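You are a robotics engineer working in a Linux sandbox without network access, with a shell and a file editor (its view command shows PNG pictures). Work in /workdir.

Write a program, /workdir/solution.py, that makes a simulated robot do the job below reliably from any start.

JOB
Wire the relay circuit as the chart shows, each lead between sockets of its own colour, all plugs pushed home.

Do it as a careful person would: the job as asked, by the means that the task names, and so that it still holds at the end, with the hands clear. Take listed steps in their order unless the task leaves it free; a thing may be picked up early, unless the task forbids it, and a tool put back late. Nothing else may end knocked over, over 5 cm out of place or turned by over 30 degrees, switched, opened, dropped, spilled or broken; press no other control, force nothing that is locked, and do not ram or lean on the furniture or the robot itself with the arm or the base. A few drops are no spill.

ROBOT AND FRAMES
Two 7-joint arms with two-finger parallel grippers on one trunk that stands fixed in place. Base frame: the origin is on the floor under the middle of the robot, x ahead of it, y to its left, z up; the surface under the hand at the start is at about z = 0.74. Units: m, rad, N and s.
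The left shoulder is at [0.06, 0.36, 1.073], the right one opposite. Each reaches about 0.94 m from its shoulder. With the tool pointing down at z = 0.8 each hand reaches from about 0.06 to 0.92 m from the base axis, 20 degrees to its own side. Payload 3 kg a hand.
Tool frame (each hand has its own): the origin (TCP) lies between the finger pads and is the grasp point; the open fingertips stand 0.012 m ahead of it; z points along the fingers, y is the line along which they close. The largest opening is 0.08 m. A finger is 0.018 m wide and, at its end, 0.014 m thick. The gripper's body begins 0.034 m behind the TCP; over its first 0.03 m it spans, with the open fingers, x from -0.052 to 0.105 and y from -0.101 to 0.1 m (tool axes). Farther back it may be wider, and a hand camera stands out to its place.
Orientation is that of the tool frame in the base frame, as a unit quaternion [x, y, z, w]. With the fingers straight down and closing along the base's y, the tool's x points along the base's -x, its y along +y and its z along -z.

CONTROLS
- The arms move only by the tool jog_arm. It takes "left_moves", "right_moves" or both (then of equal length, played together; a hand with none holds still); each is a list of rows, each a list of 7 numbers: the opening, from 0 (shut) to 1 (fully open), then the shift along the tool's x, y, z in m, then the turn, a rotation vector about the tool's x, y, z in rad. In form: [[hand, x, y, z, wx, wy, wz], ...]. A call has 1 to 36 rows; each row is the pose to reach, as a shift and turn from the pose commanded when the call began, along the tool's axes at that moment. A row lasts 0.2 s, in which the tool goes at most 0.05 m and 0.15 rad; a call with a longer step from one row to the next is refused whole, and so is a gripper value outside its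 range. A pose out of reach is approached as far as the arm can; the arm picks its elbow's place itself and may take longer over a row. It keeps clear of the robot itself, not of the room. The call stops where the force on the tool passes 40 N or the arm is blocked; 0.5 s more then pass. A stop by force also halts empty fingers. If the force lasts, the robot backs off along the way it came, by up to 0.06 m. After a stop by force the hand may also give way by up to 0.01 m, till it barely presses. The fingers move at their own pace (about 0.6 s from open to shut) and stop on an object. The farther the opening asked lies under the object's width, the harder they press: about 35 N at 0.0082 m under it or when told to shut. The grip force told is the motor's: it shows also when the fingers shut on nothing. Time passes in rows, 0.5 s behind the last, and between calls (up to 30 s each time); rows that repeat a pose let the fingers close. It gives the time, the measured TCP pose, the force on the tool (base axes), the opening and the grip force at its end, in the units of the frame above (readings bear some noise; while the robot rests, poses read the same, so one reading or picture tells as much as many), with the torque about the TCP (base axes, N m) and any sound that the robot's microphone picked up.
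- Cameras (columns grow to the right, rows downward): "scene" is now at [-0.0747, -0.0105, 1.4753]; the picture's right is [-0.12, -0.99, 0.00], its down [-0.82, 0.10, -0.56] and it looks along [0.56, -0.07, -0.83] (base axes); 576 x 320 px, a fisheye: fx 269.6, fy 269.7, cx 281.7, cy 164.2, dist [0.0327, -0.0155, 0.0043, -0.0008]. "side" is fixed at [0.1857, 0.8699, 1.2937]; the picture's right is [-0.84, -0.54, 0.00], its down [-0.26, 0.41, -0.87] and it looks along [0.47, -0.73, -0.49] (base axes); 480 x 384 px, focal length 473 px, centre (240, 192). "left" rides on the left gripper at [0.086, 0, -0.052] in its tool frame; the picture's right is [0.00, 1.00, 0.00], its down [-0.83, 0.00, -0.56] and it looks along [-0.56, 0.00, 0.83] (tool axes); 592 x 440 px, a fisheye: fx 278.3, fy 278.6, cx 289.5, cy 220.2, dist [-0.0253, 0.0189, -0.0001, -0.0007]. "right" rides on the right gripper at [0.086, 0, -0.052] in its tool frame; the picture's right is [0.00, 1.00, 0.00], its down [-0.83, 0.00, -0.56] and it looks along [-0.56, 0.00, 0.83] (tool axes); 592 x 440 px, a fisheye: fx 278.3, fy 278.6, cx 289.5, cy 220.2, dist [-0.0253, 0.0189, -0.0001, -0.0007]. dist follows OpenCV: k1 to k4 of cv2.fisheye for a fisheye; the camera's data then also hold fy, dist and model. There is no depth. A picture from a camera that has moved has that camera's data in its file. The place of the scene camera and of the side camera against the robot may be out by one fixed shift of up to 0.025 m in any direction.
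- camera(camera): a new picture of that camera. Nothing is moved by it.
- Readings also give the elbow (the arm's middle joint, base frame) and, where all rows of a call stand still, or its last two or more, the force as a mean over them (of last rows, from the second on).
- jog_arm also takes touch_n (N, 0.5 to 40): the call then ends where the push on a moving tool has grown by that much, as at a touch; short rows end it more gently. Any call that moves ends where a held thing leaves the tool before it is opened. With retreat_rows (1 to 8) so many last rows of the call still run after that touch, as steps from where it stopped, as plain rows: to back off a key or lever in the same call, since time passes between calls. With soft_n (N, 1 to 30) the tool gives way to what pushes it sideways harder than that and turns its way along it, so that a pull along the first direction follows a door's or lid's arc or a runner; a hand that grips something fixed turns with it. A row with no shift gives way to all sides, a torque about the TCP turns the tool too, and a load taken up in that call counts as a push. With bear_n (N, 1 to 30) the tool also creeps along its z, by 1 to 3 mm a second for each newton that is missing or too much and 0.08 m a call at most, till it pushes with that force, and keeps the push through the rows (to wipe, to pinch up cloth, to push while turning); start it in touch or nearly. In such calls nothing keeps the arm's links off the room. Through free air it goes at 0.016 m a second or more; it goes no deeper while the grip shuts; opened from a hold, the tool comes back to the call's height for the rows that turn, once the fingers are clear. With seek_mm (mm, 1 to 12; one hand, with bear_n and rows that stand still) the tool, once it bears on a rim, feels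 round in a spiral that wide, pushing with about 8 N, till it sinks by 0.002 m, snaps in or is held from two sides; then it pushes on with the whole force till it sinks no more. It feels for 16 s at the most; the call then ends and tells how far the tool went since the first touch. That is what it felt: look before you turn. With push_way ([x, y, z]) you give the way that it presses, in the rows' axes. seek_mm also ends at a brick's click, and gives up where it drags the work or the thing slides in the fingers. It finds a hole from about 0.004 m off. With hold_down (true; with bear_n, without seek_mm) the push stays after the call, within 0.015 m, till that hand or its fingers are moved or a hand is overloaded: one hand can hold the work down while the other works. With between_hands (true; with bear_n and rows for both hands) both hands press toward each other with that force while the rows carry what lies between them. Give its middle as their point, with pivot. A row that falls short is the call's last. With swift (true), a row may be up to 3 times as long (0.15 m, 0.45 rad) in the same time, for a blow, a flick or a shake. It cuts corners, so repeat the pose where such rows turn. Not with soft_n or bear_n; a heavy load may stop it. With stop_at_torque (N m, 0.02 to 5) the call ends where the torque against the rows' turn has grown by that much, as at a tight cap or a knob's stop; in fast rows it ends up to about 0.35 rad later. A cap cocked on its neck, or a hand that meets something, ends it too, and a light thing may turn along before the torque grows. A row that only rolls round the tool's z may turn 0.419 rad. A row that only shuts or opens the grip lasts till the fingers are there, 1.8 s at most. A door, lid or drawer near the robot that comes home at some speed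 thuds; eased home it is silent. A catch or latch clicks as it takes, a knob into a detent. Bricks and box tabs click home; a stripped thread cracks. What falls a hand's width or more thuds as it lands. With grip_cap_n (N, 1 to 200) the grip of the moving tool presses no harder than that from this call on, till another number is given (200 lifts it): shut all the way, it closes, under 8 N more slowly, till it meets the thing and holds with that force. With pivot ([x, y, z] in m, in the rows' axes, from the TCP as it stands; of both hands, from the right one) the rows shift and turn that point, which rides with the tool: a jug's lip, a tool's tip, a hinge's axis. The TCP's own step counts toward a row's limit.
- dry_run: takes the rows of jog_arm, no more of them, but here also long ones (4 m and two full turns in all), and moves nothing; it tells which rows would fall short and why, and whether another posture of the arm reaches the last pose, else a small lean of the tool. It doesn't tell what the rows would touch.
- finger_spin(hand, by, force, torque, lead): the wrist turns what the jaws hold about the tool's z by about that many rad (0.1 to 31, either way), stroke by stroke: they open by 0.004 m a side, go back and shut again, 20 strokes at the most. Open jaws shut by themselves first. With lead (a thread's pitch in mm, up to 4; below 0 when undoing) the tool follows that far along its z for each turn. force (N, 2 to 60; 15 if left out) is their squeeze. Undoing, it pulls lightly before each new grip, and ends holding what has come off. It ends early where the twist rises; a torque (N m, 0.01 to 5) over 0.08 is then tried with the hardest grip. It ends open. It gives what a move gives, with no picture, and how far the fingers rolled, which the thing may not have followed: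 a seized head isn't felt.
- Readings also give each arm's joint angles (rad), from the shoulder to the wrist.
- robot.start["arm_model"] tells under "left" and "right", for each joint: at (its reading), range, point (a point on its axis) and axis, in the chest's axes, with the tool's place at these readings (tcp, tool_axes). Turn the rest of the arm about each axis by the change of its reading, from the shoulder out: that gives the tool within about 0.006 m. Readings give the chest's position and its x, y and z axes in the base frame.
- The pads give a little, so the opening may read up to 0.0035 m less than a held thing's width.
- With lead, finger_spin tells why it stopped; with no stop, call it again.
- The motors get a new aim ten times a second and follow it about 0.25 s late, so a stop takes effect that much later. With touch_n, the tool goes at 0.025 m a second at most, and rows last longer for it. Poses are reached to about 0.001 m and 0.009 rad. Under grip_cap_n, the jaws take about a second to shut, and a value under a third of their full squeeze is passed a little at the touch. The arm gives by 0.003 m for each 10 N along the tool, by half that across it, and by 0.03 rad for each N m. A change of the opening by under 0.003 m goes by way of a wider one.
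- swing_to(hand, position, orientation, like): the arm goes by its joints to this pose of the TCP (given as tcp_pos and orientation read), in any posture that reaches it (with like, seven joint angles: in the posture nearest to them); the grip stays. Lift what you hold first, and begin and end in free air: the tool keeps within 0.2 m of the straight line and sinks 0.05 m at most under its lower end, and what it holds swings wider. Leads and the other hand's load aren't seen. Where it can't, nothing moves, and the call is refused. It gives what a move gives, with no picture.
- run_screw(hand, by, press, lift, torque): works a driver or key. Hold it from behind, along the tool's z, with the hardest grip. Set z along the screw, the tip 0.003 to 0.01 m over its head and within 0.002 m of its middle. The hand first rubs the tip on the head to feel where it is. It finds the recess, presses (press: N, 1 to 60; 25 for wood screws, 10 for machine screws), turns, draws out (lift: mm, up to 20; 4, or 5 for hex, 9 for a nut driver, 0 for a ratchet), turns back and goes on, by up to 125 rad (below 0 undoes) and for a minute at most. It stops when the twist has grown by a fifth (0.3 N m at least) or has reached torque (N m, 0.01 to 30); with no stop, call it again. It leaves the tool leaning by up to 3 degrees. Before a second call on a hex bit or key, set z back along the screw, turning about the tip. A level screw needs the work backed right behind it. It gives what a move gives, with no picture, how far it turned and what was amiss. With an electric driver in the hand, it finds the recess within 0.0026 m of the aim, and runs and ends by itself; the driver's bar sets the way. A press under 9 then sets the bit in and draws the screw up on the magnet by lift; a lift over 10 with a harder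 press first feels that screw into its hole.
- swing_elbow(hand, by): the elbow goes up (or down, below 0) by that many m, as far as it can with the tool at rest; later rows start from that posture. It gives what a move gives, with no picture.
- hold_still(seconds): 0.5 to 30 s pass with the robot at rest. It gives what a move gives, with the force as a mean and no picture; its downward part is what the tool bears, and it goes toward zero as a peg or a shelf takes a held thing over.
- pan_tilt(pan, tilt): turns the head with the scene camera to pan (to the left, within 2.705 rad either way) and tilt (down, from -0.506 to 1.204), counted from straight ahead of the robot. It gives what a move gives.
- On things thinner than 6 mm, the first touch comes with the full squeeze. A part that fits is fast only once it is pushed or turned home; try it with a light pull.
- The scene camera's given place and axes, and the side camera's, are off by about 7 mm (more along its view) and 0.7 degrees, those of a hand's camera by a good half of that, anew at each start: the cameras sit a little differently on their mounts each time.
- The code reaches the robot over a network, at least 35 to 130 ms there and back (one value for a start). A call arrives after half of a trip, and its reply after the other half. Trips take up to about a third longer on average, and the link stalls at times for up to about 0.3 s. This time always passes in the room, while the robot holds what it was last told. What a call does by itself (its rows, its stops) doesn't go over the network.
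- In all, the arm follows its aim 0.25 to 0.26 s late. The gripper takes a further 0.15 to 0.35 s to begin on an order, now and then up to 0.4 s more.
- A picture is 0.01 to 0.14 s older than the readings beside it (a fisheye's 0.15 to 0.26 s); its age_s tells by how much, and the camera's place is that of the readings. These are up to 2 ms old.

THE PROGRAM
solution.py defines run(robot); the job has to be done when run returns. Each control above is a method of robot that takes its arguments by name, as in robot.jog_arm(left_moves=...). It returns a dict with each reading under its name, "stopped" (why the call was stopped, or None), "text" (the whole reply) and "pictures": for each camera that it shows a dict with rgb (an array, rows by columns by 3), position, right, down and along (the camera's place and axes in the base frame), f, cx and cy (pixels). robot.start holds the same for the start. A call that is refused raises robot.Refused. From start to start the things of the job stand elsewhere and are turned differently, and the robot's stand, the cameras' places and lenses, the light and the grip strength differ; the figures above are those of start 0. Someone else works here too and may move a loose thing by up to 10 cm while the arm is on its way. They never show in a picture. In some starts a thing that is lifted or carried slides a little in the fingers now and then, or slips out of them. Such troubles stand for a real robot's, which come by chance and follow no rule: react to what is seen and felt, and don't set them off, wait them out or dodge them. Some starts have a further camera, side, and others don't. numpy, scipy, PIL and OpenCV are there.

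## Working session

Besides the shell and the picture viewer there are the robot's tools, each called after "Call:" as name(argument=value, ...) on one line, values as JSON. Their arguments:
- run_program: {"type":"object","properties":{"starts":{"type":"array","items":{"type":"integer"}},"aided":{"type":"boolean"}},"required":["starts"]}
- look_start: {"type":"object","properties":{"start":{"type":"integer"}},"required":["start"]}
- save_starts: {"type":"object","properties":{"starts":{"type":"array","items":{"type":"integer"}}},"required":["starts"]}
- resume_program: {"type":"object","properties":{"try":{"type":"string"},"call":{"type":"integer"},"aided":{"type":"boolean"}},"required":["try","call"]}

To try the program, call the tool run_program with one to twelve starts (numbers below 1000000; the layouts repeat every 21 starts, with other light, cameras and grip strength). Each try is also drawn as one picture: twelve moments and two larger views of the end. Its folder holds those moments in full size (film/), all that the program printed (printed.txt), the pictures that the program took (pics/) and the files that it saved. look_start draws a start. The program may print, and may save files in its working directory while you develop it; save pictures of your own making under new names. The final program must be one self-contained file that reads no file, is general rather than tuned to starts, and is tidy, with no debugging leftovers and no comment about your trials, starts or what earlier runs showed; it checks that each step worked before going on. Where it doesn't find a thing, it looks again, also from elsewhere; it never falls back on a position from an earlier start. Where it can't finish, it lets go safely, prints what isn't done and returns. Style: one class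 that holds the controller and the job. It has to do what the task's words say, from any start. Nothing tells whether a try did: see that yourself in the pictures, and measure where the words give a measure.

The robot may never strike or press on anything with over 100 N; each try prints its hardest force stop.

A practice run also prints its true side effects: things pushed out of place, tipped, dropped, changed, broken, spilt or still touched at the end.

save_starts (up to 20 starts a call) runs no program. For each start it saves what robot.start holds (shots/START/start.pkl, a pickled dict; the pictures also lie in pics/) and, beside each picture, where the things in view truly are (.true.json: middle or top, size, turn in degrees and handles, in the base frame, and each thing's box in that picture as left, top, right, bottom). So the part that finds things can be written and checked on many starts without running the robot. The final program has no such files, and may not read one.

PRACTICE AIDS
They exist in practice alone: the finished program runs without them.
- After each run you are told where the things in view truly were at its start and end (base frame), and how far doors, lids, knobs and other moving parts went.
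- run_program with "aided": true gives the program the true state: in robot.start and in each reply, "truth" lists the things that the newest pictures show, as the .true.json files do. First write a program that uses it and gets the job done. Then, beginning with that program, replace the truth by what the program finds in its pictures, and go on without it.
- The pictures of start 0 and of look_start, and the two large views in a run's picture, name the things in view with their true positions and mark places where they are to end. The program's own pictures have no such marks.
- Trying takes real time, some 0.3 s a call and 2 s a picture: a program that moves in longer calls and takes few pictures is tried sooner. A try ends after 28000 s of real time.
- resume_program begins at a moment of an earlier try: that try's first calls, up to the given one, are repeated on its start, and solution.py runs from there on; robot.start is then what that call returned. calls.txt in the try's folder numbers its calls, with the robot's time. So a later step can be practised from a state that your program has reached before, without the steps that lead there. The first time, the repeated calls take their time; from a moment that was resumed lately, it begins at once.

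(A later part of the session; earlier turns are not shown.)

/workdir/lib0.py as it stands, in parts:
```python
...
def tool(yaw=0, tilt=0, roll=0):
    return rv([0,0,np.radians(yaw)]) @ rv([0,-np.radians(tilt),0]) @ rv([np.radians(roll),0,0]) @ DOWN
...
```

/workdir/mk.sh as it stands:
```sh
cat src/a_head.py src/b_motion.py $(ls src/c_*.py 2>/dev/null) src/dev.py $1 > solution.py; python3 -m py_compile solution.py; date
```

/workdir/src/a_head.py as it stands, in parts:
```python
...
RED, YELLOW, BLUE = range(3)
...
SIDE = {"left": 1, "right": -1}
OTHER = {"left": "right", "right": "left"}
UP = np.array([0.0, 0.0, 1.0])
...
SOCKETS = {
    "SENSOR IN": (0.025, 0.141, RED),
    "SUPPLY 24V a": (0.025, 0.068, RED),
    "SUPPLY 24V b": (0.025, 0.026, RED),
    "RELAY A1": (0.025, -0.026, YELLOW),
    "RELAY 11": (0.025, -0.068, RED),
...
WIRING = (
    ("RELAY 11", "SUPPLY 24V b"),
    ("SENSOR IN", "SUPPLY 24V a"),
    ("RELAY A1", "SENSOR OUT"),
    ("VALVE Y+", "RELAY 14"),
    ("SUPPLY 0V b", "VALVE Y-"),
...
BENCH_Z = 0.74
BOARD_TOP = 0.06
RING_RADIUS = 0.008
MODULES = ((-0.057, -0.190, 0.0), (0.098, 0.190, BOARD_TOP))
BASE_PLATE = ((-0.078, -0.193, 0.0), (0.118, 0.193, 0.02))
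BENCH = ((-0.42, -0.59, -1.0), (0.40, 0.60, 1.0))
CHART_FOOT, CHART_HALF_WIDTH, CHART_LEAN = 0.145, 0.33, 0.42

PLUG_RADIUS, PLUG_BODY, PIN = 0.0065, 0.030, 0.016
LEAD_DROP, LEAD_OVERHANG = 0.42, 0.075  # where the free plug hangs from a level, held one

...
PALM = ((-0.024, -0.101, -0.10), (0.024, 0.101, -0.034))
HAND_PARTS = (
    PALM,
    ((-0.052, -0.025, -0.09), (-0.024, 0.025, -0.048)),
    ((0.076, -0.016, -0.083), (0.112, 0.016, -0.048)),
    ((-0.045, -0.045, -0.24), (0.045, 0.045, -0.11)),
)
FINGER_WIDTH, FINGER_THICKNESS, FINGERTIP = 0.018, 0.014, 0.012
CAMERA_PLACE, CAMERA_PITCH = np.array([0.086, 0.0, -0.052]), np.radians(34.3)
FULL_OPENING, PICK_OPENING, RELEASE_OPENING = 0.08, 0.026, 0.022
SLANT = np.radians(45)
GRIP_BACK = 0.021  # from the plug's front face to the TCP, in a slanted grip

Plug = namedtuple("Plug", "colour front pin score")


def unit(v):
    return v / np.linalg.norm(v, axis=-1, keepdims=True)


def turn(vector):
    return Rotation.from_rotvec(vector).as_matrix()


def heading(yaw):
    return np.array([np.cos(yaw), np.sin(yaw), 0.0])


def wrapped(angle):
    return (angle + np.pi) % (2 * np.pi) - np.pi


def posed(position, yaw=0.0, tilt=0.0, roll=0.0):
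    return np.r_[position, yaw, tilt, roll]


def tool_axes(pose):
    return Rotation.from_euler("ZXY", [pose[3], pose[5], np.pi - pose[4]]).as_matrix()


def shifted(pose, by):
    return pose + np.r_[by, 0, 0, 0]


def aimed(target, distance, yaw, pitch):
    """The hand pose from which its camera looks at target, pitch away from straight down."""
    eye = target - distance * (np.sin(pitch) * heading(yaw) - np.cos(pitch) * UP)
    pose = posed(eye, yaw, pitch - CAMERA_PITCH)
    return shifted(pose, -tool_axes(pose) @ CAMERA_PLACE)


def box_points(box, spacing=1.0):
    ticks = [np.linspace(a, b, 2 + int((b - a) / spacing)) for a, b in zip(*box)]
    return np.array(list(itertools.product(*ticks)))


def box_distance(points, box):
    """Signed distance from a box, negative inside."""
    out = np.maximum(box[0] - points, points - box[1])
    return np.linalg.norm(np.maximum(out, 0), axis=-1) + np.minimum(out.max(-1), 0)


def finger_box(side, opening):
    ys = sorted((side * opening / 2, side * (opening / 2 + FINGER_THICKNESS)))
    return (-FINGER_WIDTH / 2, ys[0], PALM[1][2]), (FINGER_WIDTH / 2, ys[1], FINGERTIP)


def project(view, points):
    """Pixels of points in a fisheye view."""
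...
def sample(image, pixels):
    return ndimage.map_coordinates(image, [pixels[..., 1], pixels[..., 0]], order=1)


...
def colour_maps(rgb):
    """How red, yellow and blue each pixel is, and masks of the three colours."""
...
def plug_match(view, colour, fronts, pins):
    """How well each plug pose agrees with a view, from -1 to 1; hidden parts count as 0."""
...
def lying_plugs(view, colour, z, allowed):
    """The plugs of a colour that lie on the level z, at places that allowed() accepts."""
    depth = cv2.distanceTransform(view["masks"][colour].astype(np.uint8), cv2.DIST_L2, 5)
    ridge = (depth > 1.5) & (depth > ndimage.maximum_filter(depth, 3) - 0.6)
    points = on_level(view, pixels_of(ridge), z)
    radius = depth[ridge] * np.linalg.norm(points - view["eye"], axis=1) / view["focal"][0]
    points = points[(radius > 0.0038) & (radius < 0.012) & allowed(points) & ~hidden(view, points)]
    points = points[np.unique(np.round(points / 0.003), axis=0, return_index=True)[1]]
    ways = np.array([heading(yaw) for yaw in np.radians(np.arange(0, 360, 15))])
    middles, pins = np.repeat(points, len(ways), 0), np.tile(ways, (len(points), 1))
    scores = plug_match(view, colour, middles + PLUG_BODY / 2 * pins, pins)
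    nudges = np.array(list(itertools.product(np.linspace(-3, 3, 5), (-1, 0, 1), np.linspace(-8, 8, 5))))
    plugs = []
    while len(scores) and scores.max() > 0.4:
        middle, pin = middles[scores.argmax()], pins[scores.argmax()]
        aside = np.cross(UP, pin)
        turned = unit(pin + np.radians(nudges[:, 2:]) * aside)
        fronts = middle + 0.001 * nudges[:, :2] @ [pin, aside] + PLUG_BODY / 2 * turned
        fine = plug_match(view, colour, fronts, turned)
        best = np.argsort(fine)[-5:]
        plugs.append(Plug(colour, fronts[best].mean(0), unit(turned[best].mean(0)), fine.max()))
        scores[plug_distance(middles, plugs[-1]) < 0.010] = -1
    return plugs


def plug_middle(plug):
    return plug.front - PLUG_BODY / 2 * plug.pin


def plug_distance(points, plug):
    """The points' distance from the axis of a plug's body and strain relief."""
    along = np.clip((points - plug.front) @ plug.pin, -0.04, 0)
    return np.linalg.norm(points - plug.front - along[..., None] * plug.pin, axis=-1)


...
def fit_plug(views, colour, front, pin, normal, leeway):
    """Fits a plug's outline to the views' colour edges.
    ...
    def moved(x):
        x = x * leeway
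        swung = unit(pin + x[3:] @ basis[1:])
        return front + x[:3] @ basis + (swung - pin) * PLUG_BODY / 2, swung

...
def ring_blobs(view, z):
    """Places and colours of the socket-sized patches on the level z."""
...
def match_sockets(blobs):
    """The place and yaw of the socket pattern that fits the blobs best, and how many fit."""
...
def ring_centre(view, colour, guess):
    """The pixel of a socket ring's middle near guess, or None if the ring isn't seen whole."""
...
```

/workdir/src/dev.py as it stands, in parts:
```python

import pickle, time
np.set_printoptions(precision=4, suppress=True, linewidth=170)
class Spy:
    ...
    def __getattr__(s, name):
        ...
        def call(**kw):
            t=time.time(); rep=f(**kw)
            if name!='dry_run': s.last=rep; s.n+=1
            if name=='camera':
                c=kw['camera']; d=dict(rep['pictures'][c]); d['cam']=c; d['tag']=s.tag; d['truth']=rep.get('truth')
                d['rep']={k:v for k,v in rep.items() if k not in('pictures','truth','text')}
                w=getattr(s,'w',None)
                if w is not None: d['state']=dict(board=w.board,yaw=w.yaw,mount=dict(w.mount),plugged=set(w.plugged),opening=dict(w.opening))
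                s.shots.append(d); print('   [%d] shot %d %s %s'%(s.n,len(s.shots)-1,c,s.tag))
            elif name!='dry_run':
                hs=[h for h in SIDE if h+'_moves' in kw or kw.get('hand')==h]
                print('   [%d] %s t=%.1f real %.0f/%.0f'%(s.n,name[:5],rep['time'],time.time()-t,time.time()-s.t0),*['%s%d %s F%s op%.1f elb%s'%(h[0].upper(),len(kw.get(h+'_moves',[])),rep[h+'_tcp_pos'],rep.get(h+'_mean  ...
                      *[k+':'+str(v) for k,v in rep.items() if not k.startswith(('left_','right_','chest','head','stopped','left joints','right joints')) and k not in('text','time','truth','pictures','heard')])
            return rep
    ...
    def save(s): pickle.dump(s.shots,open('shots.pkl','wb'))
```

```bash
cd /workdir && python3 - <<'E'
s=open('src/a_head.py').read()
s=s.replace('''MODULES = ((-0.057, -0.190, 0.0), (0.098, 0.190, BOARD_TOP))
BASE_PLATE = ((-0.078, -0.193, 0.0), (0.118, 0.193, 0.02))
BENCH = ((-0.42, -0.59, -1.0), (0.40, 0.60, 1.0))
CHART_FOOT, CHART_HALF_WIDTH, CHART_LEAN = 0.145, 0.33, 0.42
''','''MODULES = np.array([(-0.057, -0.189, 0.0), (0.098, 0.189, BOARD_TOP)])
BASE_PLATE = np.array([(-0.078, -0.193, 0.0), (0.118, 0.193, 0.02)])
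CHART = np.array([(0.16, -0.33, 0.0), (0.40, 0.33, 0.28)])
WALL = np.array([(-1.0, -1.0, 0.0), (1.0, -0.60, 1.0)])
BENCH = np.array([(-0.42, -0.59, -1.0), (0.30, 0.60, 1.0)])
LANE = np.array([(-0.42, -0.22, -1.0), (-0.06, 0.22, 1.0)])
STANDING_PLUG = np.array([(-0.007, -0.007, 0.0), (0.007, 0.007, 0.045)])
''')
s=s.replace('''Plug = namedtuple("Plug", "colour front pin score")
''','''Plug = namedtuple("Plug", "colour front pin score view")
Grasp = namedtuple("Grasp", "pose opening width plug cost")
''')
s=s.replace("unit(turned[best].mean(0)), fine.max()))","unit(turned[best].mean(0)), fine.max(), view))")
s=s.replace("scores.max() > 0.4:","scores.max() > 0.55:")
s=s.replace('''def shifted(pose, by):
''','''def approach(pose):
    """The way out of a grasp at this pose: up, leaning with the hand's roll."""
    return turn(pose[5] * heading(pose[3])) @ UP


def shifted(pose, by):
''')
open('src/a_head.py','w').write(s)
E
cat > src/b_motion.py <<'E'


class Setback(Exception):
    """A step didn't work; the job looks anew and tries again."""


class RelayWirer:
    """The robot's controller and the wiring job."""

    def __init__(self, robot):
        self.robot = robot
        self.readings = dict(robot.start)
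        self.opening = {hand: FULL_OPENING for hand in SIDE}
        self.held = {hand: None for hand in SIDE}
        self.mount = {hand: np.zeros(6) for hand in SIDE}
        self.board, self.yaw = None, 0.0
        self.plugged = {}
        self.missed = []
        self.hand_points = np.vstack([box_points(part, 0.012) for part in HAND_PARTS])

    # ---- Arms ----

    def measured(self, hand):
        """The TCP's position and the tool's axes."""
        return (np.array(self.readings[f"{hand}_tcp_pos"]),
                Rotation.from_quat(self.readings[f"{hand}_orientation"]).as_matrix())

    def pose(self, hand):
        position, axes = self.measured(hand)
        yaw, roll, pitch = Rotation.from_matrix(axes).as_euler("ZXY")
        return posed(position, self.within_range(hand, yaw), wrapped(np.pi - pitch), roll)

    @staticmethod
    def within_range(hand, yaw):
        """The yaw as the wrist takes it; it turns much farther inward than outward."""
        middle = -SIDE[hand] * np.radians(60)
        return middle + wrapped(yaw - middle)

    def push(self, hand):
        """The upward force on the tool."""
        return self.readings.get(f"{hand}_mean force", self.readings[f"{hand}_wrist_force"])[2]

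    def rows(self, hand, poses):
        position, axes = self.measured(hand)
        return [[self.opening[hand] / FULL_OPENING, *((pose[:3] - position) @ axes).tolist(),
                 *Rotation.from_matrix(axes.T @ tool_axes(pose)).as_rotvec().tolist()] for pose in poses]

    def steps(self, hand, path, step, gentle):
        """A path cut into rows. A gentle one is averaged over a hanging lead's swing time."""
        poses = [self.pose(hand)]
        for goal in path:
            change = goal - poses[-1]
            count = max(1, np.linalg.norm(change[:3]) / step, np.linalg.norm(change[3:]) / 0.125)
            poses += list(np.linspace(poses[-1], goal, int(np.ceil(count)) + 1)[1:])
        if gentle:
            padded = np.array(poses[:1] * 5 + poses + poses[-1:] * 5)
            poses = [padded[i:i + 6].mean(0) for i in range(len(poses) + 5)]
        return poses[1:]

    def move(self, paths, step=0.04, rest=0, gentle=False, **options):
        """Moves hands along their paths together. Returns why it stopped short, or None."""
        plans = {hand: self.steps(hand, path, step, gentle) for hand, path in paths.items()}
        length = max(map(len, plans.values())) + rest
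        plans = {hand: np.array(plan + plan[-1:] * (length - len(plan))) for hand, plan in plans.items()}
        turned = np.max([np.linalg.norm(plan[:, 3:] - self.pose(hand)[3:], axis=1)
                         for hand, plan in plans.items()], axis=0)
        count = min(36, int((np.maximum.accumulate(turned) < 2.4).sum()))
        moves = {f"{hand}_moves": self.rows(hand, plan[:count]) for hand, plan in plans.items()}
        self.readings = self.robot.jog_arm(**moves, **options)
        if self.readings["stopped"] or "out of reach" in self.readings["text"]:
            return self.readings["stopped"] or "out of reach"
        if count < length:
            return self.move({hand: plan[count:] for hand, plan in plans.items()}, 0.048, **options)
        return None

    def go(self, hand, *path, **options):
        """Moves one hand through free air."""
        stopped = self.move({hand: path}, **options)
        if self.held[hand] and not self.holds(hand):
            raise Setback(f"a plug slipped out of the {hand} hand")
        if stopped:
            raise Setback(f"the {hand} hand didn't get through: {stopped}")

    def reaches(self, hand, *path):
        reply = self.robot.dry_run(**{f"{hand}_moves": self.rows(hand, self.steps(hand, path, 0.3, False)[-36:])})
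        return "fall short" not in reply["text"]

    def grip(self, hand, opening):
        self.opening[hand] = opening
        self.move({hand: [self.pose(hand)]})

    def holds(self, hand):
        return abs(self.readings[f"{hand}_opening"] + 0.001 - self.held[hand].width) < 0.0025

    def settle(self, hand, pose, tolerance):
        """Works off the error that the joints' friction leaves."""
        for _ in range(4):
            error = pose - self.pose(hand)
            if np.linalg.norm(error[:2]) < tolerance and abs(error[2]) < 0.002 and abs(error[3:]).max() < 0.015:
                return
            self.go(hand, self.pose(hand) + 0.8 * error)

    def touch_down(self, hand, pose, way, force):
        """Feels its way to a pose against way and a little beyond. Returns how far short it ends."""
        self.go(hand, shifted(pose, 0.008 * way))
        self.settle(hand, shifted(pose, 0.008 * way), 0.0012)
        self.move({hand: [shifted(self.pose(hand), -0.013 * way)]}, step=0.0015, touch_n=force)
        return (self.pose(hand) - pose)[:3] @ way

    def home(self, hand):
        return posed(self.on_bench(-0.18, 0.42 * SIDE[hand], 0.30), self.yaw, -0.2)

    def transit(self, hand, goal):
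        """A path to goal that passes above the board and its leads."""
        here = self.pose(hand)
        level = BENCH_Z + 0.22
        if np.linalg.norm(goal[:2] - here[:2]) < 0.03:
            return [goal]
        return [shifted(pose, max(0, level - pose[2]) * UP) for pose in (here, goal) if pose[2] < level] + [goal]

    def withdraw(self, hand):
        """Takes a hand out of the other one's way, and untwists its arm."""
        home = self.home(hand)
        if np.linalg.norm((home - self.pose(hand))[:3]) > 0.02:
            self.go(hand, *self.transit(hand, home))
        if abs(np.array(self.readings[f"{hand}_joint angles"])[[0, 2, 4]]).max() > 1.4:
            self.readings = self.robot.swing_to(
                hand=hand, position=home[:3].tolist(), like=[0.0, -0.3, 0.0, 2.4, 0.0, 1.2, 0.0],
                orientation=Rotation.from_matrix(tool_axes(home)).as_quat().tolist())

    # ---- Pictures ----

    def screens(self):
        """The things of known shape that may hide a plug."""
        boxes = []
        for hand in SIDE:
            fingers = [finger_box(side, self.readings[f"{hand}_opening"]) for side in (1, -1)]
            boxes += [(*self.measured(hand), np.array(box)) for box in (PALM, *fingers)]
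        if self.board is not None:
            boxes.append((self.board, turn(self.yaw * UP), MODULES))
            boxes += [(self.socket(name), np.eye(3), STANDING_PLUG) for name in self.plugged]
        return boxes

    def view_of(self, hand, picture):
        left, _, right = np.linalg.svd(np.array([picture[k] for k in ("right", "down", "along")]).T)
        chroma, masks = colour_maps(picture["rgb"])
        view = dict(hand=hand, told=(np.array(picture["position"]), left @ right),
                    focal=np.array([picture["f"], picture["fy"]]),
                    centre=np.array([picture["cx"], picture["cy"]]),
                    lens=np.r_[picture["dist"][::-1], 1.0], chroma=chroma, masks=masks,
                    screens=self.screens())
        return self.mounted(view, self.mount[hand])

    @staticmethod
    def mounted(view, mount):
        """The view with its camera shifted and turned on its mount."""
        eye, axes = view["told"]
        return dict(view, eye=eye + axes @ mount[:3], axes=axes @ turn(mount[3:]))

    def look(self, hand):
        return self.view_of(hand, self.robot.camera(camera=hand)["pictures"][hand])

    def look_from(self, poses):
        """Takes hands to these poses together and returns their views."""
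        stopped = self.move({hand: self.transit(hand, pose) for hand, pose in poses.items()}, rest=2)
        if stopped and stopped != "out of reach":
            raise Setback(f"the way to a viewpoint was blocked: {stopped}")
        return [self.look(hand) for hand in poses]

    # ---- The board ----

    def on_bench(self, x, y, height=0.0):
        """A point given in the board's frame."""
        return self.board + turn(self.yaw * UP) @ [x, y, height]

    def from_board(self, points):
        return (points - self.board) @ turn(self.yaw * UP)

    def socket(self, name):
        return self.on_bench(*SOCKETS[name][:2], BOARD_TOP)

    def spot_board(self, view):
        """Takes the board's rough place from a view, if the view shows it."""
        place, yaw, score = match_sockets(ring_blobs(view, BENCH_Z + BOARD_TOP))
        if score >= 6:
            self.board, self.yaw = np.r_[place, BENCH_Z], yaw
        return score >= 6

    def sight_sockets(self, view):
        """The sockets that a view shows whole, as indices and pixels."""
        if not self.spot_board(view):
            return None
        seen = [(index, ring_centre(view, SOCKETS[name][2], self.socket(name)))
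                for index, name in enumerate(SOCKETS)]
        seen = [(index, pixel) for index, pixel in seen if pixel is not None]
        return (view, *map(np.array, zip(*seen))) if len(seen) >= 4 else None

    def calibrate(self, sightings):
        """Fits the board's pose and both cameras' mounts to the sockets seen in several views."""
        model = np.array([(x, y, BOARD_TOP) for x, y, _ in SOCKETS.values()])
        leeway = np.r_[0.05, 0.05, 0.0005, 0.1, np.tile(np.repeat([0.005, 0.008], 3), 2)]
        first = np.r_[self.board, self.yaw, np.zeros(12)]

        def misses(x):
            fit = first + x * leeway
            mounts = dict(zip(SIDE, fit[4:].reshape(2, 6)))
            points = fit[:3] + model @ turn(fit[3] * UP).T
            return np.concatenate([(project(self.mounted(view, mounts[view["hand"]]), points[which]) - pixels).ravel()
                                   for view, which, pixels in sightings] + [0.4 * x])

        result = least_squares(misses, np.zeros(16), loss="soft_l1", f_scale=0.5)
        fit = first + result.x * leeway
        self.board, self.yaw = fit[:3], fit[3]
        self.mount = dict(zip(SIDE, fit[4:].reshape(2, 6)))
        return np.median(abs(result.fun[:-16]))

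    def find_board(self):
        """Finds the board, and measures it and the hand cameras' mounts from several sides."""
        views = [self.view_of(hand, self.robot.start["pictures"][hand]) for hand in SIDE]
        spots = [(0.50, 0.16), (0.62, 0.25), (0.40, 0.30), (0.62, 0.14)]
        while not any(self.spot_board(view) for view in views):
            if not spots:
                raise Setback("the board is nowhere to be seen")
            x, y = spots.pop(0)
            views = self.look_from({hand: posed([x, y * side, 1.08], tilt=-0.2) for hand, side in SIDE.items()})
        sightings = []
        for hand, side in SIDE.items():
            self.withdraw(OTHER[hand])
            found = []
            for yaw, pitch in ((35, 50), (0, 34), (-60, 40), (-30, 45), (15, 25), (-15, 20)):
                pose = aimed(self.on_bench(0, 0.04 * side, BOARD_TOP), 0.24, *np.radians([yaw * side, pitch]))
                found += filter(None, map(self.sight_sockets, self.look_from({hand: pose})))
                if len(found) == 3:
                    break
            if len(found) < 2:
                raise Setback(f"the {hand} camera doesn't show the sockets")
            sightings += found
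        if self.calibrate(sightings) > 0.6:
            raise Setback("the views of the board don't agree")
E
cat > src/c_job.py <<'E'

    # ---- Loose plugs ----

    def plugs_in(self, views, colours=(RED, YELLOW, BLUE)):
        """The plugs lying on the bench, each as its best view shows it."""
        found = []
        for view in views:
            def allowed(points):
                local = self.from_board(points)
                return ((box_distance(local, BENCH) < 0) & (box_distance(local, CHART) > 0)
                        & (np.linalg.norm(points - view["eye"], axis=1) < 0.56))

            for colour in colours:
                found += lying_plugs(view, colour, BENCH_Z + PLUG_RADIUS, allowed)
        plugs = []
        for plug in sorted(found, key=lambda p: 0.3 * np.linalg.norm(p.front - p.view["eye"]) - p.score):
            if plug.score > 0.75 and all(plug_distance(plug_middle(plug), other) > 0.009 for other in plugs):
                plugs.append(plug)
        return plugs

    def in_lane(self, plug):
        return box_distance(self.from_board(plug_middle(plug)), LANE) < 0

    def survey(self, spots):
        """The plugs that both hands see when aimed at these spots on their own sides."""
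        views = []
        for x, y, pitch in spots:
            views += self.look_from({hand: aimed(self.on_bench(x, y * side), 0.38, self.yaw, np.radians(pitch))
                                     for hand, side in SIDE.items()})
        return self.plugs_in(views)

    def lane_plugs(self, hand, y):
        """The plugs in the lane in front of the board, seen from above."""
        self.withdraw(OTHER[hand])
        pose = aimed(self.on_bench(-0.20, y), 0.33, self.yaw, np.radians(15))
        return [plug for plug in self.plugs_in(self.look_from({hand: pose})) if self.in_lane(plug)]

    # ---- Picking up ----

    def clearance(self, pose, opening):
        """How far the hand at this pose stays from the board, its plugs, the chart and the wall."""
        fingers = [box_points(finger_box(side, opening), 0.012) for side in (1, -1)]
        points = self.from_board(pose[:3] + np.vstack([self.hand_points, *fingers]) @ tool_axes(pose).T)
        boxes = [MODULES, BASE_PLATE, CHART, WALL]
        boxes += [STANDING_PLUG * (2, 2, 1.6) + self.from_board(self.socket(name)) for name in self.plugged]
        return min(box_distance(points, box).min() for box in boxes)

    def grasp_at(self, hand, plug, back, opening, skew, tilt, roll):
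        """The grasp this far behind a plug's front face, with the fingertips on the bench."""
        yaw = self.within_range(hand, np.arctan2(-plug.pin[1], -plug.pin[0]) + skew)
        pose = posed(plug.front - back * plug.pin, yaw, tilt, roll)
        tips = np.array([(x, side * (opening / 2 + t), FINGERTIP) for side in (1, -1)
                         for x in (-0.009, 0, 0.009) for t in (0, FINGER_THICKNESS / 2, FINGER_THICKNESS)])
        tips = tips @ tool_axes(pose).T
        pose = shifted(pose, (BENCH_Z - pose[2] - tips[:, 2].min()) / np.cos(roll) * approach(pose))
        under = pose[:3] + tips
        under[:, 2] = BENCH_Z + 0.005
        litter = sample(plug.view["masks"].any(0).astype(np.float32), project(plug.view, under)).mean()
        cost = 6 * litter + 2 * abs(skew) + 5 * abs(roll) + 0.5 * (back < 0) + 0.3 * abs(yaw + 0.3 * SIDE[hand])
        cost += sum(1.0 for place, missed in self.missed
                    if np.linalg.norm(place - plug.front) < 0.01 and abs(missed - back) < 0.003)
        return Grasp(pose, opening, 2 * (PLUG_RADIUS if back > 0 else PIN_RADIUS), plug, cost)

    def grasps(self, hand, plug, slanted):
        """The ways to grip a plug that keep the hand clear of things, the best one first."""
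        if slanted:
            options = [(GRIP_BACK, opening, 0, -SLANT, 0) for opening in (PICK_OPENING, NARROW_OPENING)]
        else:
            holds = ((0.015, PICK_OPENING), (0.015, NARROW_OPENING), (0.022, NARROW_OPENING), (-0.0115, 0.012))
            options = [(*hold, *np.radians([skew, tilt, roll])) for hold in holds for skew in (0, -15, 15)
                       for tilt, roll in ((0, 0), (-15, 0), (20, 0), (0, 9), (0, -9), (0, 12), (0, -12), (0, 14), (0, -14))
                       if hold[0] > 0 or skew == roll == 0]
        grasps = [self.grasp_at(hand, plug, *option) for option in options]
        grasps = [grasp._replace(cost=grasp.cost + (0 if slanted else abs(grasp.pose[4])) - 20 * grasp.opening)
                  for grasp in grasps if self.clearance(grasp.pose, grasp.opening) > 0.0025]
        return sorted(grasps, key=lambda grasp: grasp.cost)

    def best_grasp(self, hand, plugs, slanted):
        """The best grasp on any of the plugs that the hand can reach, or None."""
        grasps = sorted((grasp for plug in plugs for grasp in self.grasps(hand, plug, slanted)),
                        key=lambda grasp: grasp.cost)
        for grasp in grasps[:12]:
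            hover = shifted(grasp.pose, HOVER * approach(grasp.pose))
            if self.reaches(hand, *self.transit(hand, hover), grasp.pose):
                return grasp
        return None

    def look_closely(self, hand, grasp, slanted):
        """Hovers over a grasp and plans it anew from a close view, following a plug that has moved."""
        for _ in range(3):
            self.opening[hand] = 0.05
            self.go(hand, *self.transit(hand, shifted(grasp.pose, HOVER * approach(grasp.pose))), rest=2)
            view = self.look(hand)
            gap, plug = min(((np.linalg.norm(plug.front - grasp.plug.front), plug)
                             for plug in self.plugs_in([view], [grasp.plug.colour])),
                            key=lambda pair: pair[0], default=(np.inf, None))
            if gap > 0.12:
                break
            front, pin, _ = fit_plug([view], plug.colour, plug.front, plug.pin, UP,
                                     np.array([0.004, 0.004, 0.001, 0.2, 0.05]))
            grasp = self.best_grasp(hand, [plug._replace(front=front, pin=unit(pin * (1, 1, 0)))], slanted)
            if grasp is None:
                break
            if gap < 0.02:
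                return grasp
        raise Setback("a plug can't be gripped where it was seen")

    def pick(self, hand, grasp, slanted):
        """Grips a lying plug and lifts it a little."""
        self.withdraw(OTHER[hand])
        grasp = self.look_closely(hand, grasp, slanted)
        way = approach(grasp.pose)
        self.missed.append((grasp.plug.front, (grasp.plug.front - grasp.pose[:3]) @ grasp.plug.pin))
        self.opening[hand] = grasp.opening
        self.go(hand, shifted(grasp.pose, 0.03 * way), rest=1)
        self.settle(hand, shifted(grasp.pose, 0.03 * way), 0.0015)
        stopped = self.move({hand: [shifted(self.pose(hand), -0.036 * way)]}, step=0.003, touch_n=3)
        short = (self.pose(hand) - grasp.pose)[:3] @ way
        self.go(hand, shifted(self.pose(hand), np.clip(self.push(hand) * 0.0003, 0, 0.004) * way))
        if short > 0.0045:
            raise Setback(f"the fingers met something above a plug: {stopped}")
        self.grip(hand, 0)
        self.held[hand] = grasp._replace(pose=self.pose(hand))
        if not self.holds(hand):
            raise Setback("the fingers didn't close on the plug")
        self.missed.pop()
        self.go(hand, shifted(self.pose(hand), 0.06 * way), step=0.02)

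    def in_hand(self, hand):
        """The held plug's front face and pin in the tool frame, as it lay when it was gripped."""
        grasp = self.held[hand]
        axes = tool_axes(grasp.pose)
        return (grasp.plug.front - grasp.pose[:3]) @ axes * (1, 0, 1), unit(grasp.plug.pin @ axes * (1, 0, 1))

    # ---- Laying out ----

    def release(self, hand):
        self.held[hand] = None
        self.grip(hand, NARROW_OPENING)

    def set_down(self, hand, x, y, yaw, *path):
        """Carries the held plug along a path and lays it on the bench with its pin toward the robot."""
        grasp = self.held[hand]
        pose = posed(self.on_bench(x, y, grasp.pose[2] - BENCH_Z), self.yaw + yaw, grasp.pose[4])
        self.go(hand, *path, shifted(pose, 0.012 * UP), step=0.03)
        self.move({hand: [shifted(pose, -0.008 * UP)]}, step=0.002, touch_n=2)
        self.go(hand, shifted(self.pose(hand), np.clip(self.push(hand) * 0.0003, 0, 0.004) * UP))
        self.release(hand)
        self.go(hand, shifted(self.pose(hand), 0.05 * UP))

    def lay_out(self, hand, x, tail_y, head_y):
        """Lifts the held lead till it hangs and lays it down as a U that opens toward the robot."""
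        tilt = self.held[hand].pose[4]
        behind = self.in_hand(hand)[0] @ tool_axes(posed([0, 0, 0], 0, tilt))[0] + 0.015

        def over(ahead, share, height):
            return posed(self.on_bench(x + ahead - behind, tail_y + share * (head_y - tail_y), height),
                         self.yaw, tilt)

        here = self.pose(hand)
        top = posed([min(here[0], 0.6), here[1], BENCH_Z + LEAD_DROP + 0.05], here[3], tilt)
        self.go(hand, shifted(here, 0.1 * UP), top)
        self.go(hand, over(-0.105, 0, LEAD_DROP + 0.04), gentle=True, rest=2)
        self.go(hand, over(-0.105, 0, LEAD_DROP - 0.015), step=0.02, rest=2)
        splay = 0.25 * np.sign(tail_y - head_y)
        self.set_down(hand, x - behind, head_y, splay, over(-0.045, 0, 0.35), over(0.025, 0.85, 0.16))

    def pick_any(self, plugs):
        """Picks up one of these plugs upright, trying them in turn. Returns the hand."""
        for index, plug in enumerate(plugs):
            hand = "left" if self.from_board(plug.front)[1] > 0 else "right"
            near = [other for other in plugs[index:] if np.linalg.norm(other.front - plug.front) < 0.06]
            self.withdraw(OTHER[hand])
            grasp = self.best_grasp(hand, near, False)
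            if grasp:
                self.pick(hand, grasp, False)
                return hand
        raise Setback("no plug of the lead can be gripped")

    def park(self, plugs, others):
        """Moves the lead of one of these plugs to the emptier front corner of the bench."""
        hand = self.pick_any(plugs)
        side = SIDE[hand]
        places = [self.from_board(plug.front) for plug in others if not self.in_lane(plug)]
        y = max((0.30, 0.35, 0.40), key=lambda y: min(
            (np.linalg.norm(place[:2] - (-0.2, side * (y + 0.05))) for place in places), default=0))
        self.lay_out(hand, -0.29, side * (y + 0.11), side * y)

    def fetch(self, colour, name):
        """Clears the lane and lays a lead of this colour out in it, in front of a socket."""
        for _ in range(4):
            plugs = self.survey([(-0.21, 0.24, 11), (0.0, 0.36, 23)])
            if not any(plug.colour == colour for plug in plugs):
                plugs = self.survey([(-0.3, 0.40, 5), (-0.05, 0.24, 10), (0.05, 0.44, 30)])
            plugs.sort(key=lambda plug: abs(self.from_board(plug.front)[1]))
            own = [plug for plug in plugs if plug.colour == colour]
            strangers = [plug for plug in plugs if self.in_lane(plug) and plug.colour != colour]
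            crowd = [plug for plug in own if self.in_lane(plug)]
            if not strangers and len(crowd) <= 2:
                hand = self.pick_any(own)
                y, side = SOCKETS[name][1], SIDE[self.hand_for(name)]
                return self.lay_out(hand, -0.25, y + 0.02 * side, y - 0.15 * side)
            self.park(strangers or crowd[::-1], plugs)
        raise Setback("the bench in front of the board isn't clear")

    # ---- Plugging in ----

    @staticmethod
    def hand_for(name):
        return "left" if SOCKETS[name][1] > 0 else "right"

    def measure_grip(self, hand, name):
        """Turns the held plug pin down in front of a socket and measures it with both cameras."""
        helper, colour = OTHER[hand], SOCKETS[name][2]
        station = posed(self.on_bench(-0.11, SOCKETS[name][1], 0.18), self.yaw, SLANT)
        here = self.pose(hand)
        self.go(hand, posed(np.r_[here[:2], BENCH_Z + 0.12], here[3], -SLANT / 2), station, step=0.03)
        front, pin = self.in_hand(hand)
        for angle in (115, 100, 125):
            pose = aimed(station[:3], 0.30, self.yaw + SIDE[hand] * np.radians(angle), np.radians(76))
            if not self.reaches(helper, pose):
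                continue
            views = self.look_from({helper: pose}) + [self.look(hand)]
            if not self.holds(hand):
                raise Setback(f"a plug slipped out of the {hand} hand")
            front, pin, fitted = self.fit_held(hand, colour, views, front, pin)
            if fitted[0] >= 10 and fitted[1] >= 8:
                self.withdraw(helper)
                return front, pin
        self.withdraw(helper)
        raise Setback("the held plug can't be made out")

    def fit_held(self, hand, colour, views, front, pin):
        """The held plug's pose in the tool frame, and how many outline points fit in each view."""
        position, axes = self.measured(hand)
        middle, aside = front - PLUG_BODY / 2 * pin, np.cross([0, 1, 0], pin)
        grid = np.array(list(itertools.product(np.arange(-12, 13, 2.0), np.arange(-8, 9, 2.0), np.arange(-24, 25, 6.0))))
        pins = unit(pin + np.tan(np.radians(grid[:, 2:])) * aside)
        fronts = middle + 0.001 * grid[:, :2] @ [pin, aside] + PLUG_BODY / 2 * pins
        scores = sum(plug_match(view, colour, position + fronts @ axes.T, pins @ axes.T) for view in views)
        best = np.argmax(scores - 0.001 * np.linalg.norm(grid * (1, 1, 0.3), axis=1))
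        front, pin, fitted = fit_plug(views, colour, position + axes @ fronts[best], axes @ pins[best], axes[:, 1],
                                      np.array([0.004, 0.004, 0.001, 0.15, 0.03]))
        return (front - position) @ axes, pin @ axes, fitted

    def over_socket(self, name, front, pin, gap):
        """The hand pose that holds a plug upright with its front face this far above a socket."""
        tilt = np.clip(np.arctan2(pin[0], pin[2]), *np.radians([32, 52]))
        pose = posed(self.socket(name) + (gap - PIN) * UP, self.yaw, tilt)
        return shifted(pose, -tool_axes(pose) @ (front + PIN * pin))

    def plug_in(self, hand, name):
        """Sets the held plug on a socket, pushes it home and lets go."""
        front, pin = self.measure_grip(hand, name)
        home = self.over_socket(name, front, pin, SEATED)
        fingertips = home[2] + (box_points(finger_box(1, 0)) @ tool_axes(home).T)[:, 2].min()
        if (abs(np.arctan2(pin[0], pin[2]) - home[4]) > np.radians(4) or front @ pin > 0.031
                or fingertips < self.socket(name)[2] + 0.002):
            raise Setback("the plug sits badly in the fingers")
        hover = shifted(home, (PIN + 0.02) * UP)
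        self.go(hand, shifted(hover, 0.07 * UP), hover, step=0.03, rest=2)
        seen, _, fitted = self.fit_held(hand, SOCKETS[name][2], [self.look(hand)], front, pin)
        print("HOVER", front, pin, seen - front, fitted)
        start = shifted(home, (PIN + 0.002) * UP)
        self.go(hand, start)
        self.settle(hand, start, 0.0006)
        down = (-UP @ self.measured(hand)[1]).tolist()
        self.move({hand: [self.pose(hand)]}, rest=2, bear_n=15, seek_mm=4, push_way=down)
        clicked = bool(self.readings.get("heard"))
        for _ in range(3):
            left = self.pose(hand)[2] - home[2]
            print("DEPTH", left, self.push(hand), (self.pose(hand) - home)[:2])
            if left > PIN - 0.004:
                raise Setback(f"the pin didn't find socket {name}")
            if clicked or self.push(hand) > 30:
                break
            ahead = min(left + 0.004, (32 - self.push(hand)) * 0.0003 + 0.002)
            self.move({hand: [shifted(self.pose(hand), -ahead * UP)]}, step=0.002, rest=2)
            clicked = bool(self.readings.get("heard"))
        self.go(hand, shifted(self.pose(hand), np.clip(self.push(hand) - 2, 0, 30) * 0.0002 * UP), step=0.002, rest=2)
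        self.plugged[name] = self.pose(hand)
        self.release(hand)
        back = tool_axes(home)[:, 2]
        self.go(hand, shifted(self.pose(hand), -0.05 * back), step=0.02, rest=2)
        self.look(hand)
        self.go(hand, shifted(self.pose(hand), -0.05 * back + 0.08 * UP))
        if not clicked:
            print("NO CLICK", name)

    # ---- The job ----

    def connect(self, first, second):
        """Joins two sockets with a lead of their colour."""
        colour = SOCKETS[first][2]
        if first not in self.plugged:
            self.fetch(colour, first)
            hand = self.hand_for(first)
            plugs = self.lane_plugs(hand, SOCKETS[first][1] - 0.06 * SIDE[hand])
            if [plug.colour for plug in plugs] != [colour, colour]:
                raise Setback("the lead doesn't lie alone in front of the board")
            head = min(plugs, key=lambda plug: SIDE[hand] * plug.front[1])
            grasp = self.best_grasp(hand, [head], True)
            if grasp is None:
                raise Setback("the lead doesn't lie as it should")
            self.pick(hand, grasp, True)
            self.plug_in(hand, first)
        hand = self.hand_for(second)
        self.withdraw(OTHER[hand])
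        plugs = [plug for plug in self.lane_plugs(hand, SOCKETS[first][1]) if plug.colour == colour]
        if len(plugs) != 1:
            raise Setback("the lead's free plug isn't in front of the board")
        grasp = self.best_grasp(hand, plugs, True)
        if grasp is None:
            self.set_down(self.pick_any(plugs), SOCKETS[first][0] - 0.25, SOCKETS[first][1], 0)
            raise Setback("the free plug had to be turned")
        self.pick(hand, grasp, True)
        self.plug_in(hand, second)
E
python3 - <<'E'
s=open('/workdir/src/a_head.py').read()
s=s.replace("PLUG_RADIUS, PLUG_BODY, PIN = 0.0065, 0.030, 0.016\nLEAD_DROP, LEAD_OVERHANG = 0.42, 0.075  # where the free plug hangs from a level, held one","PLUG_RADIUS, PLUG_BODY, PIN_RADIUS, PIN = 0.0065, 0.030, 0.002, 0.016\nSEATED = 0.001  # from the board's top to the front face of a plug that is home\nLEAD_DROP = 0.42  # how far the free plug hangs below a held one")
s=s.replace("FULL_OPENING, PICK_OPENING, RELEASE_OPENING = 0.08, 0.026, 0.022","FULL_OPENING, PICK_OPENING, NARROW_OPENING = 0.08, 0.026, 0.021\nHOVER = 0.07")
open('/workdir/src/a_head.py','w').write(s)
s=open('/workdir/src/dev.py').read()
s=s.replace("d['rep']={k:v for k,v in rep.items() if k not in('pictures','truth','text')}","d['rep']={k:v for k,v in s.last.items() if k not in('pictures','truth','text')}; d['n']=s.n")
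s=s.replace("if name!='dry_run': s.last=rep; s.n+=1","if name!='dry_run': s.n+=1\n            if name not in('dry_run','camera'): s.last=rep\n            if name=='dry_run' and 'short' in rep['text']: print('   dry:',rep['text'][:150])")
s=s.replace("d['tag']=s.tag;","d['tag']=sys._getframe(2).f_code.co_name+'/'+sys._getframe(4).f_code.co_name;").replace("import pickle, time","import pickle, time, sys, traceback")
s=s.replace("print('   [%d] shot %d %s %s'%(s.n,len(s.shots)-1,c,s.tag))","print('   [%d] shot %d %s %s'%(s.n,len(s.shots)-1,c,d['tag']))")
s=s.replace("print('   [%d] %s t=%.1f real %.0f/%.0f'%(s.n,name[:5],","who=[f.name for f in traceback.extract_stack()[:-1] if f.name not in('move','go')][-1]\n                print('   [%d] %s t=%.1f real %.0f/%.0f'%(s.n,who,")
s=s.replace("plugged=set(w.plugged)","plugged=dict(w.plugged),held={h:(w.in_hand(h) if w.held[h] else None) for h in SIDE}")
open('/workdir/src/dev.py','w').write(s)
E
cat > e7.py <<'E'
def run(robot):
    robot=Spy(robot); w=RelayWirer(robot); robot.w=w
    try:
        w.find_board(); print(w.board,w.yaw,w.mount)
        for a,b in WIRING[:2]:
            w.connect(a,b); print('CONNECTED',a,b)
    except Exception:
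        print(traceback.format_exc()[-900:])
    robot.save()
E
sh mk.sh e7.py
```

```text
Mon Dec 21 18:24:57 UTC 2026
```

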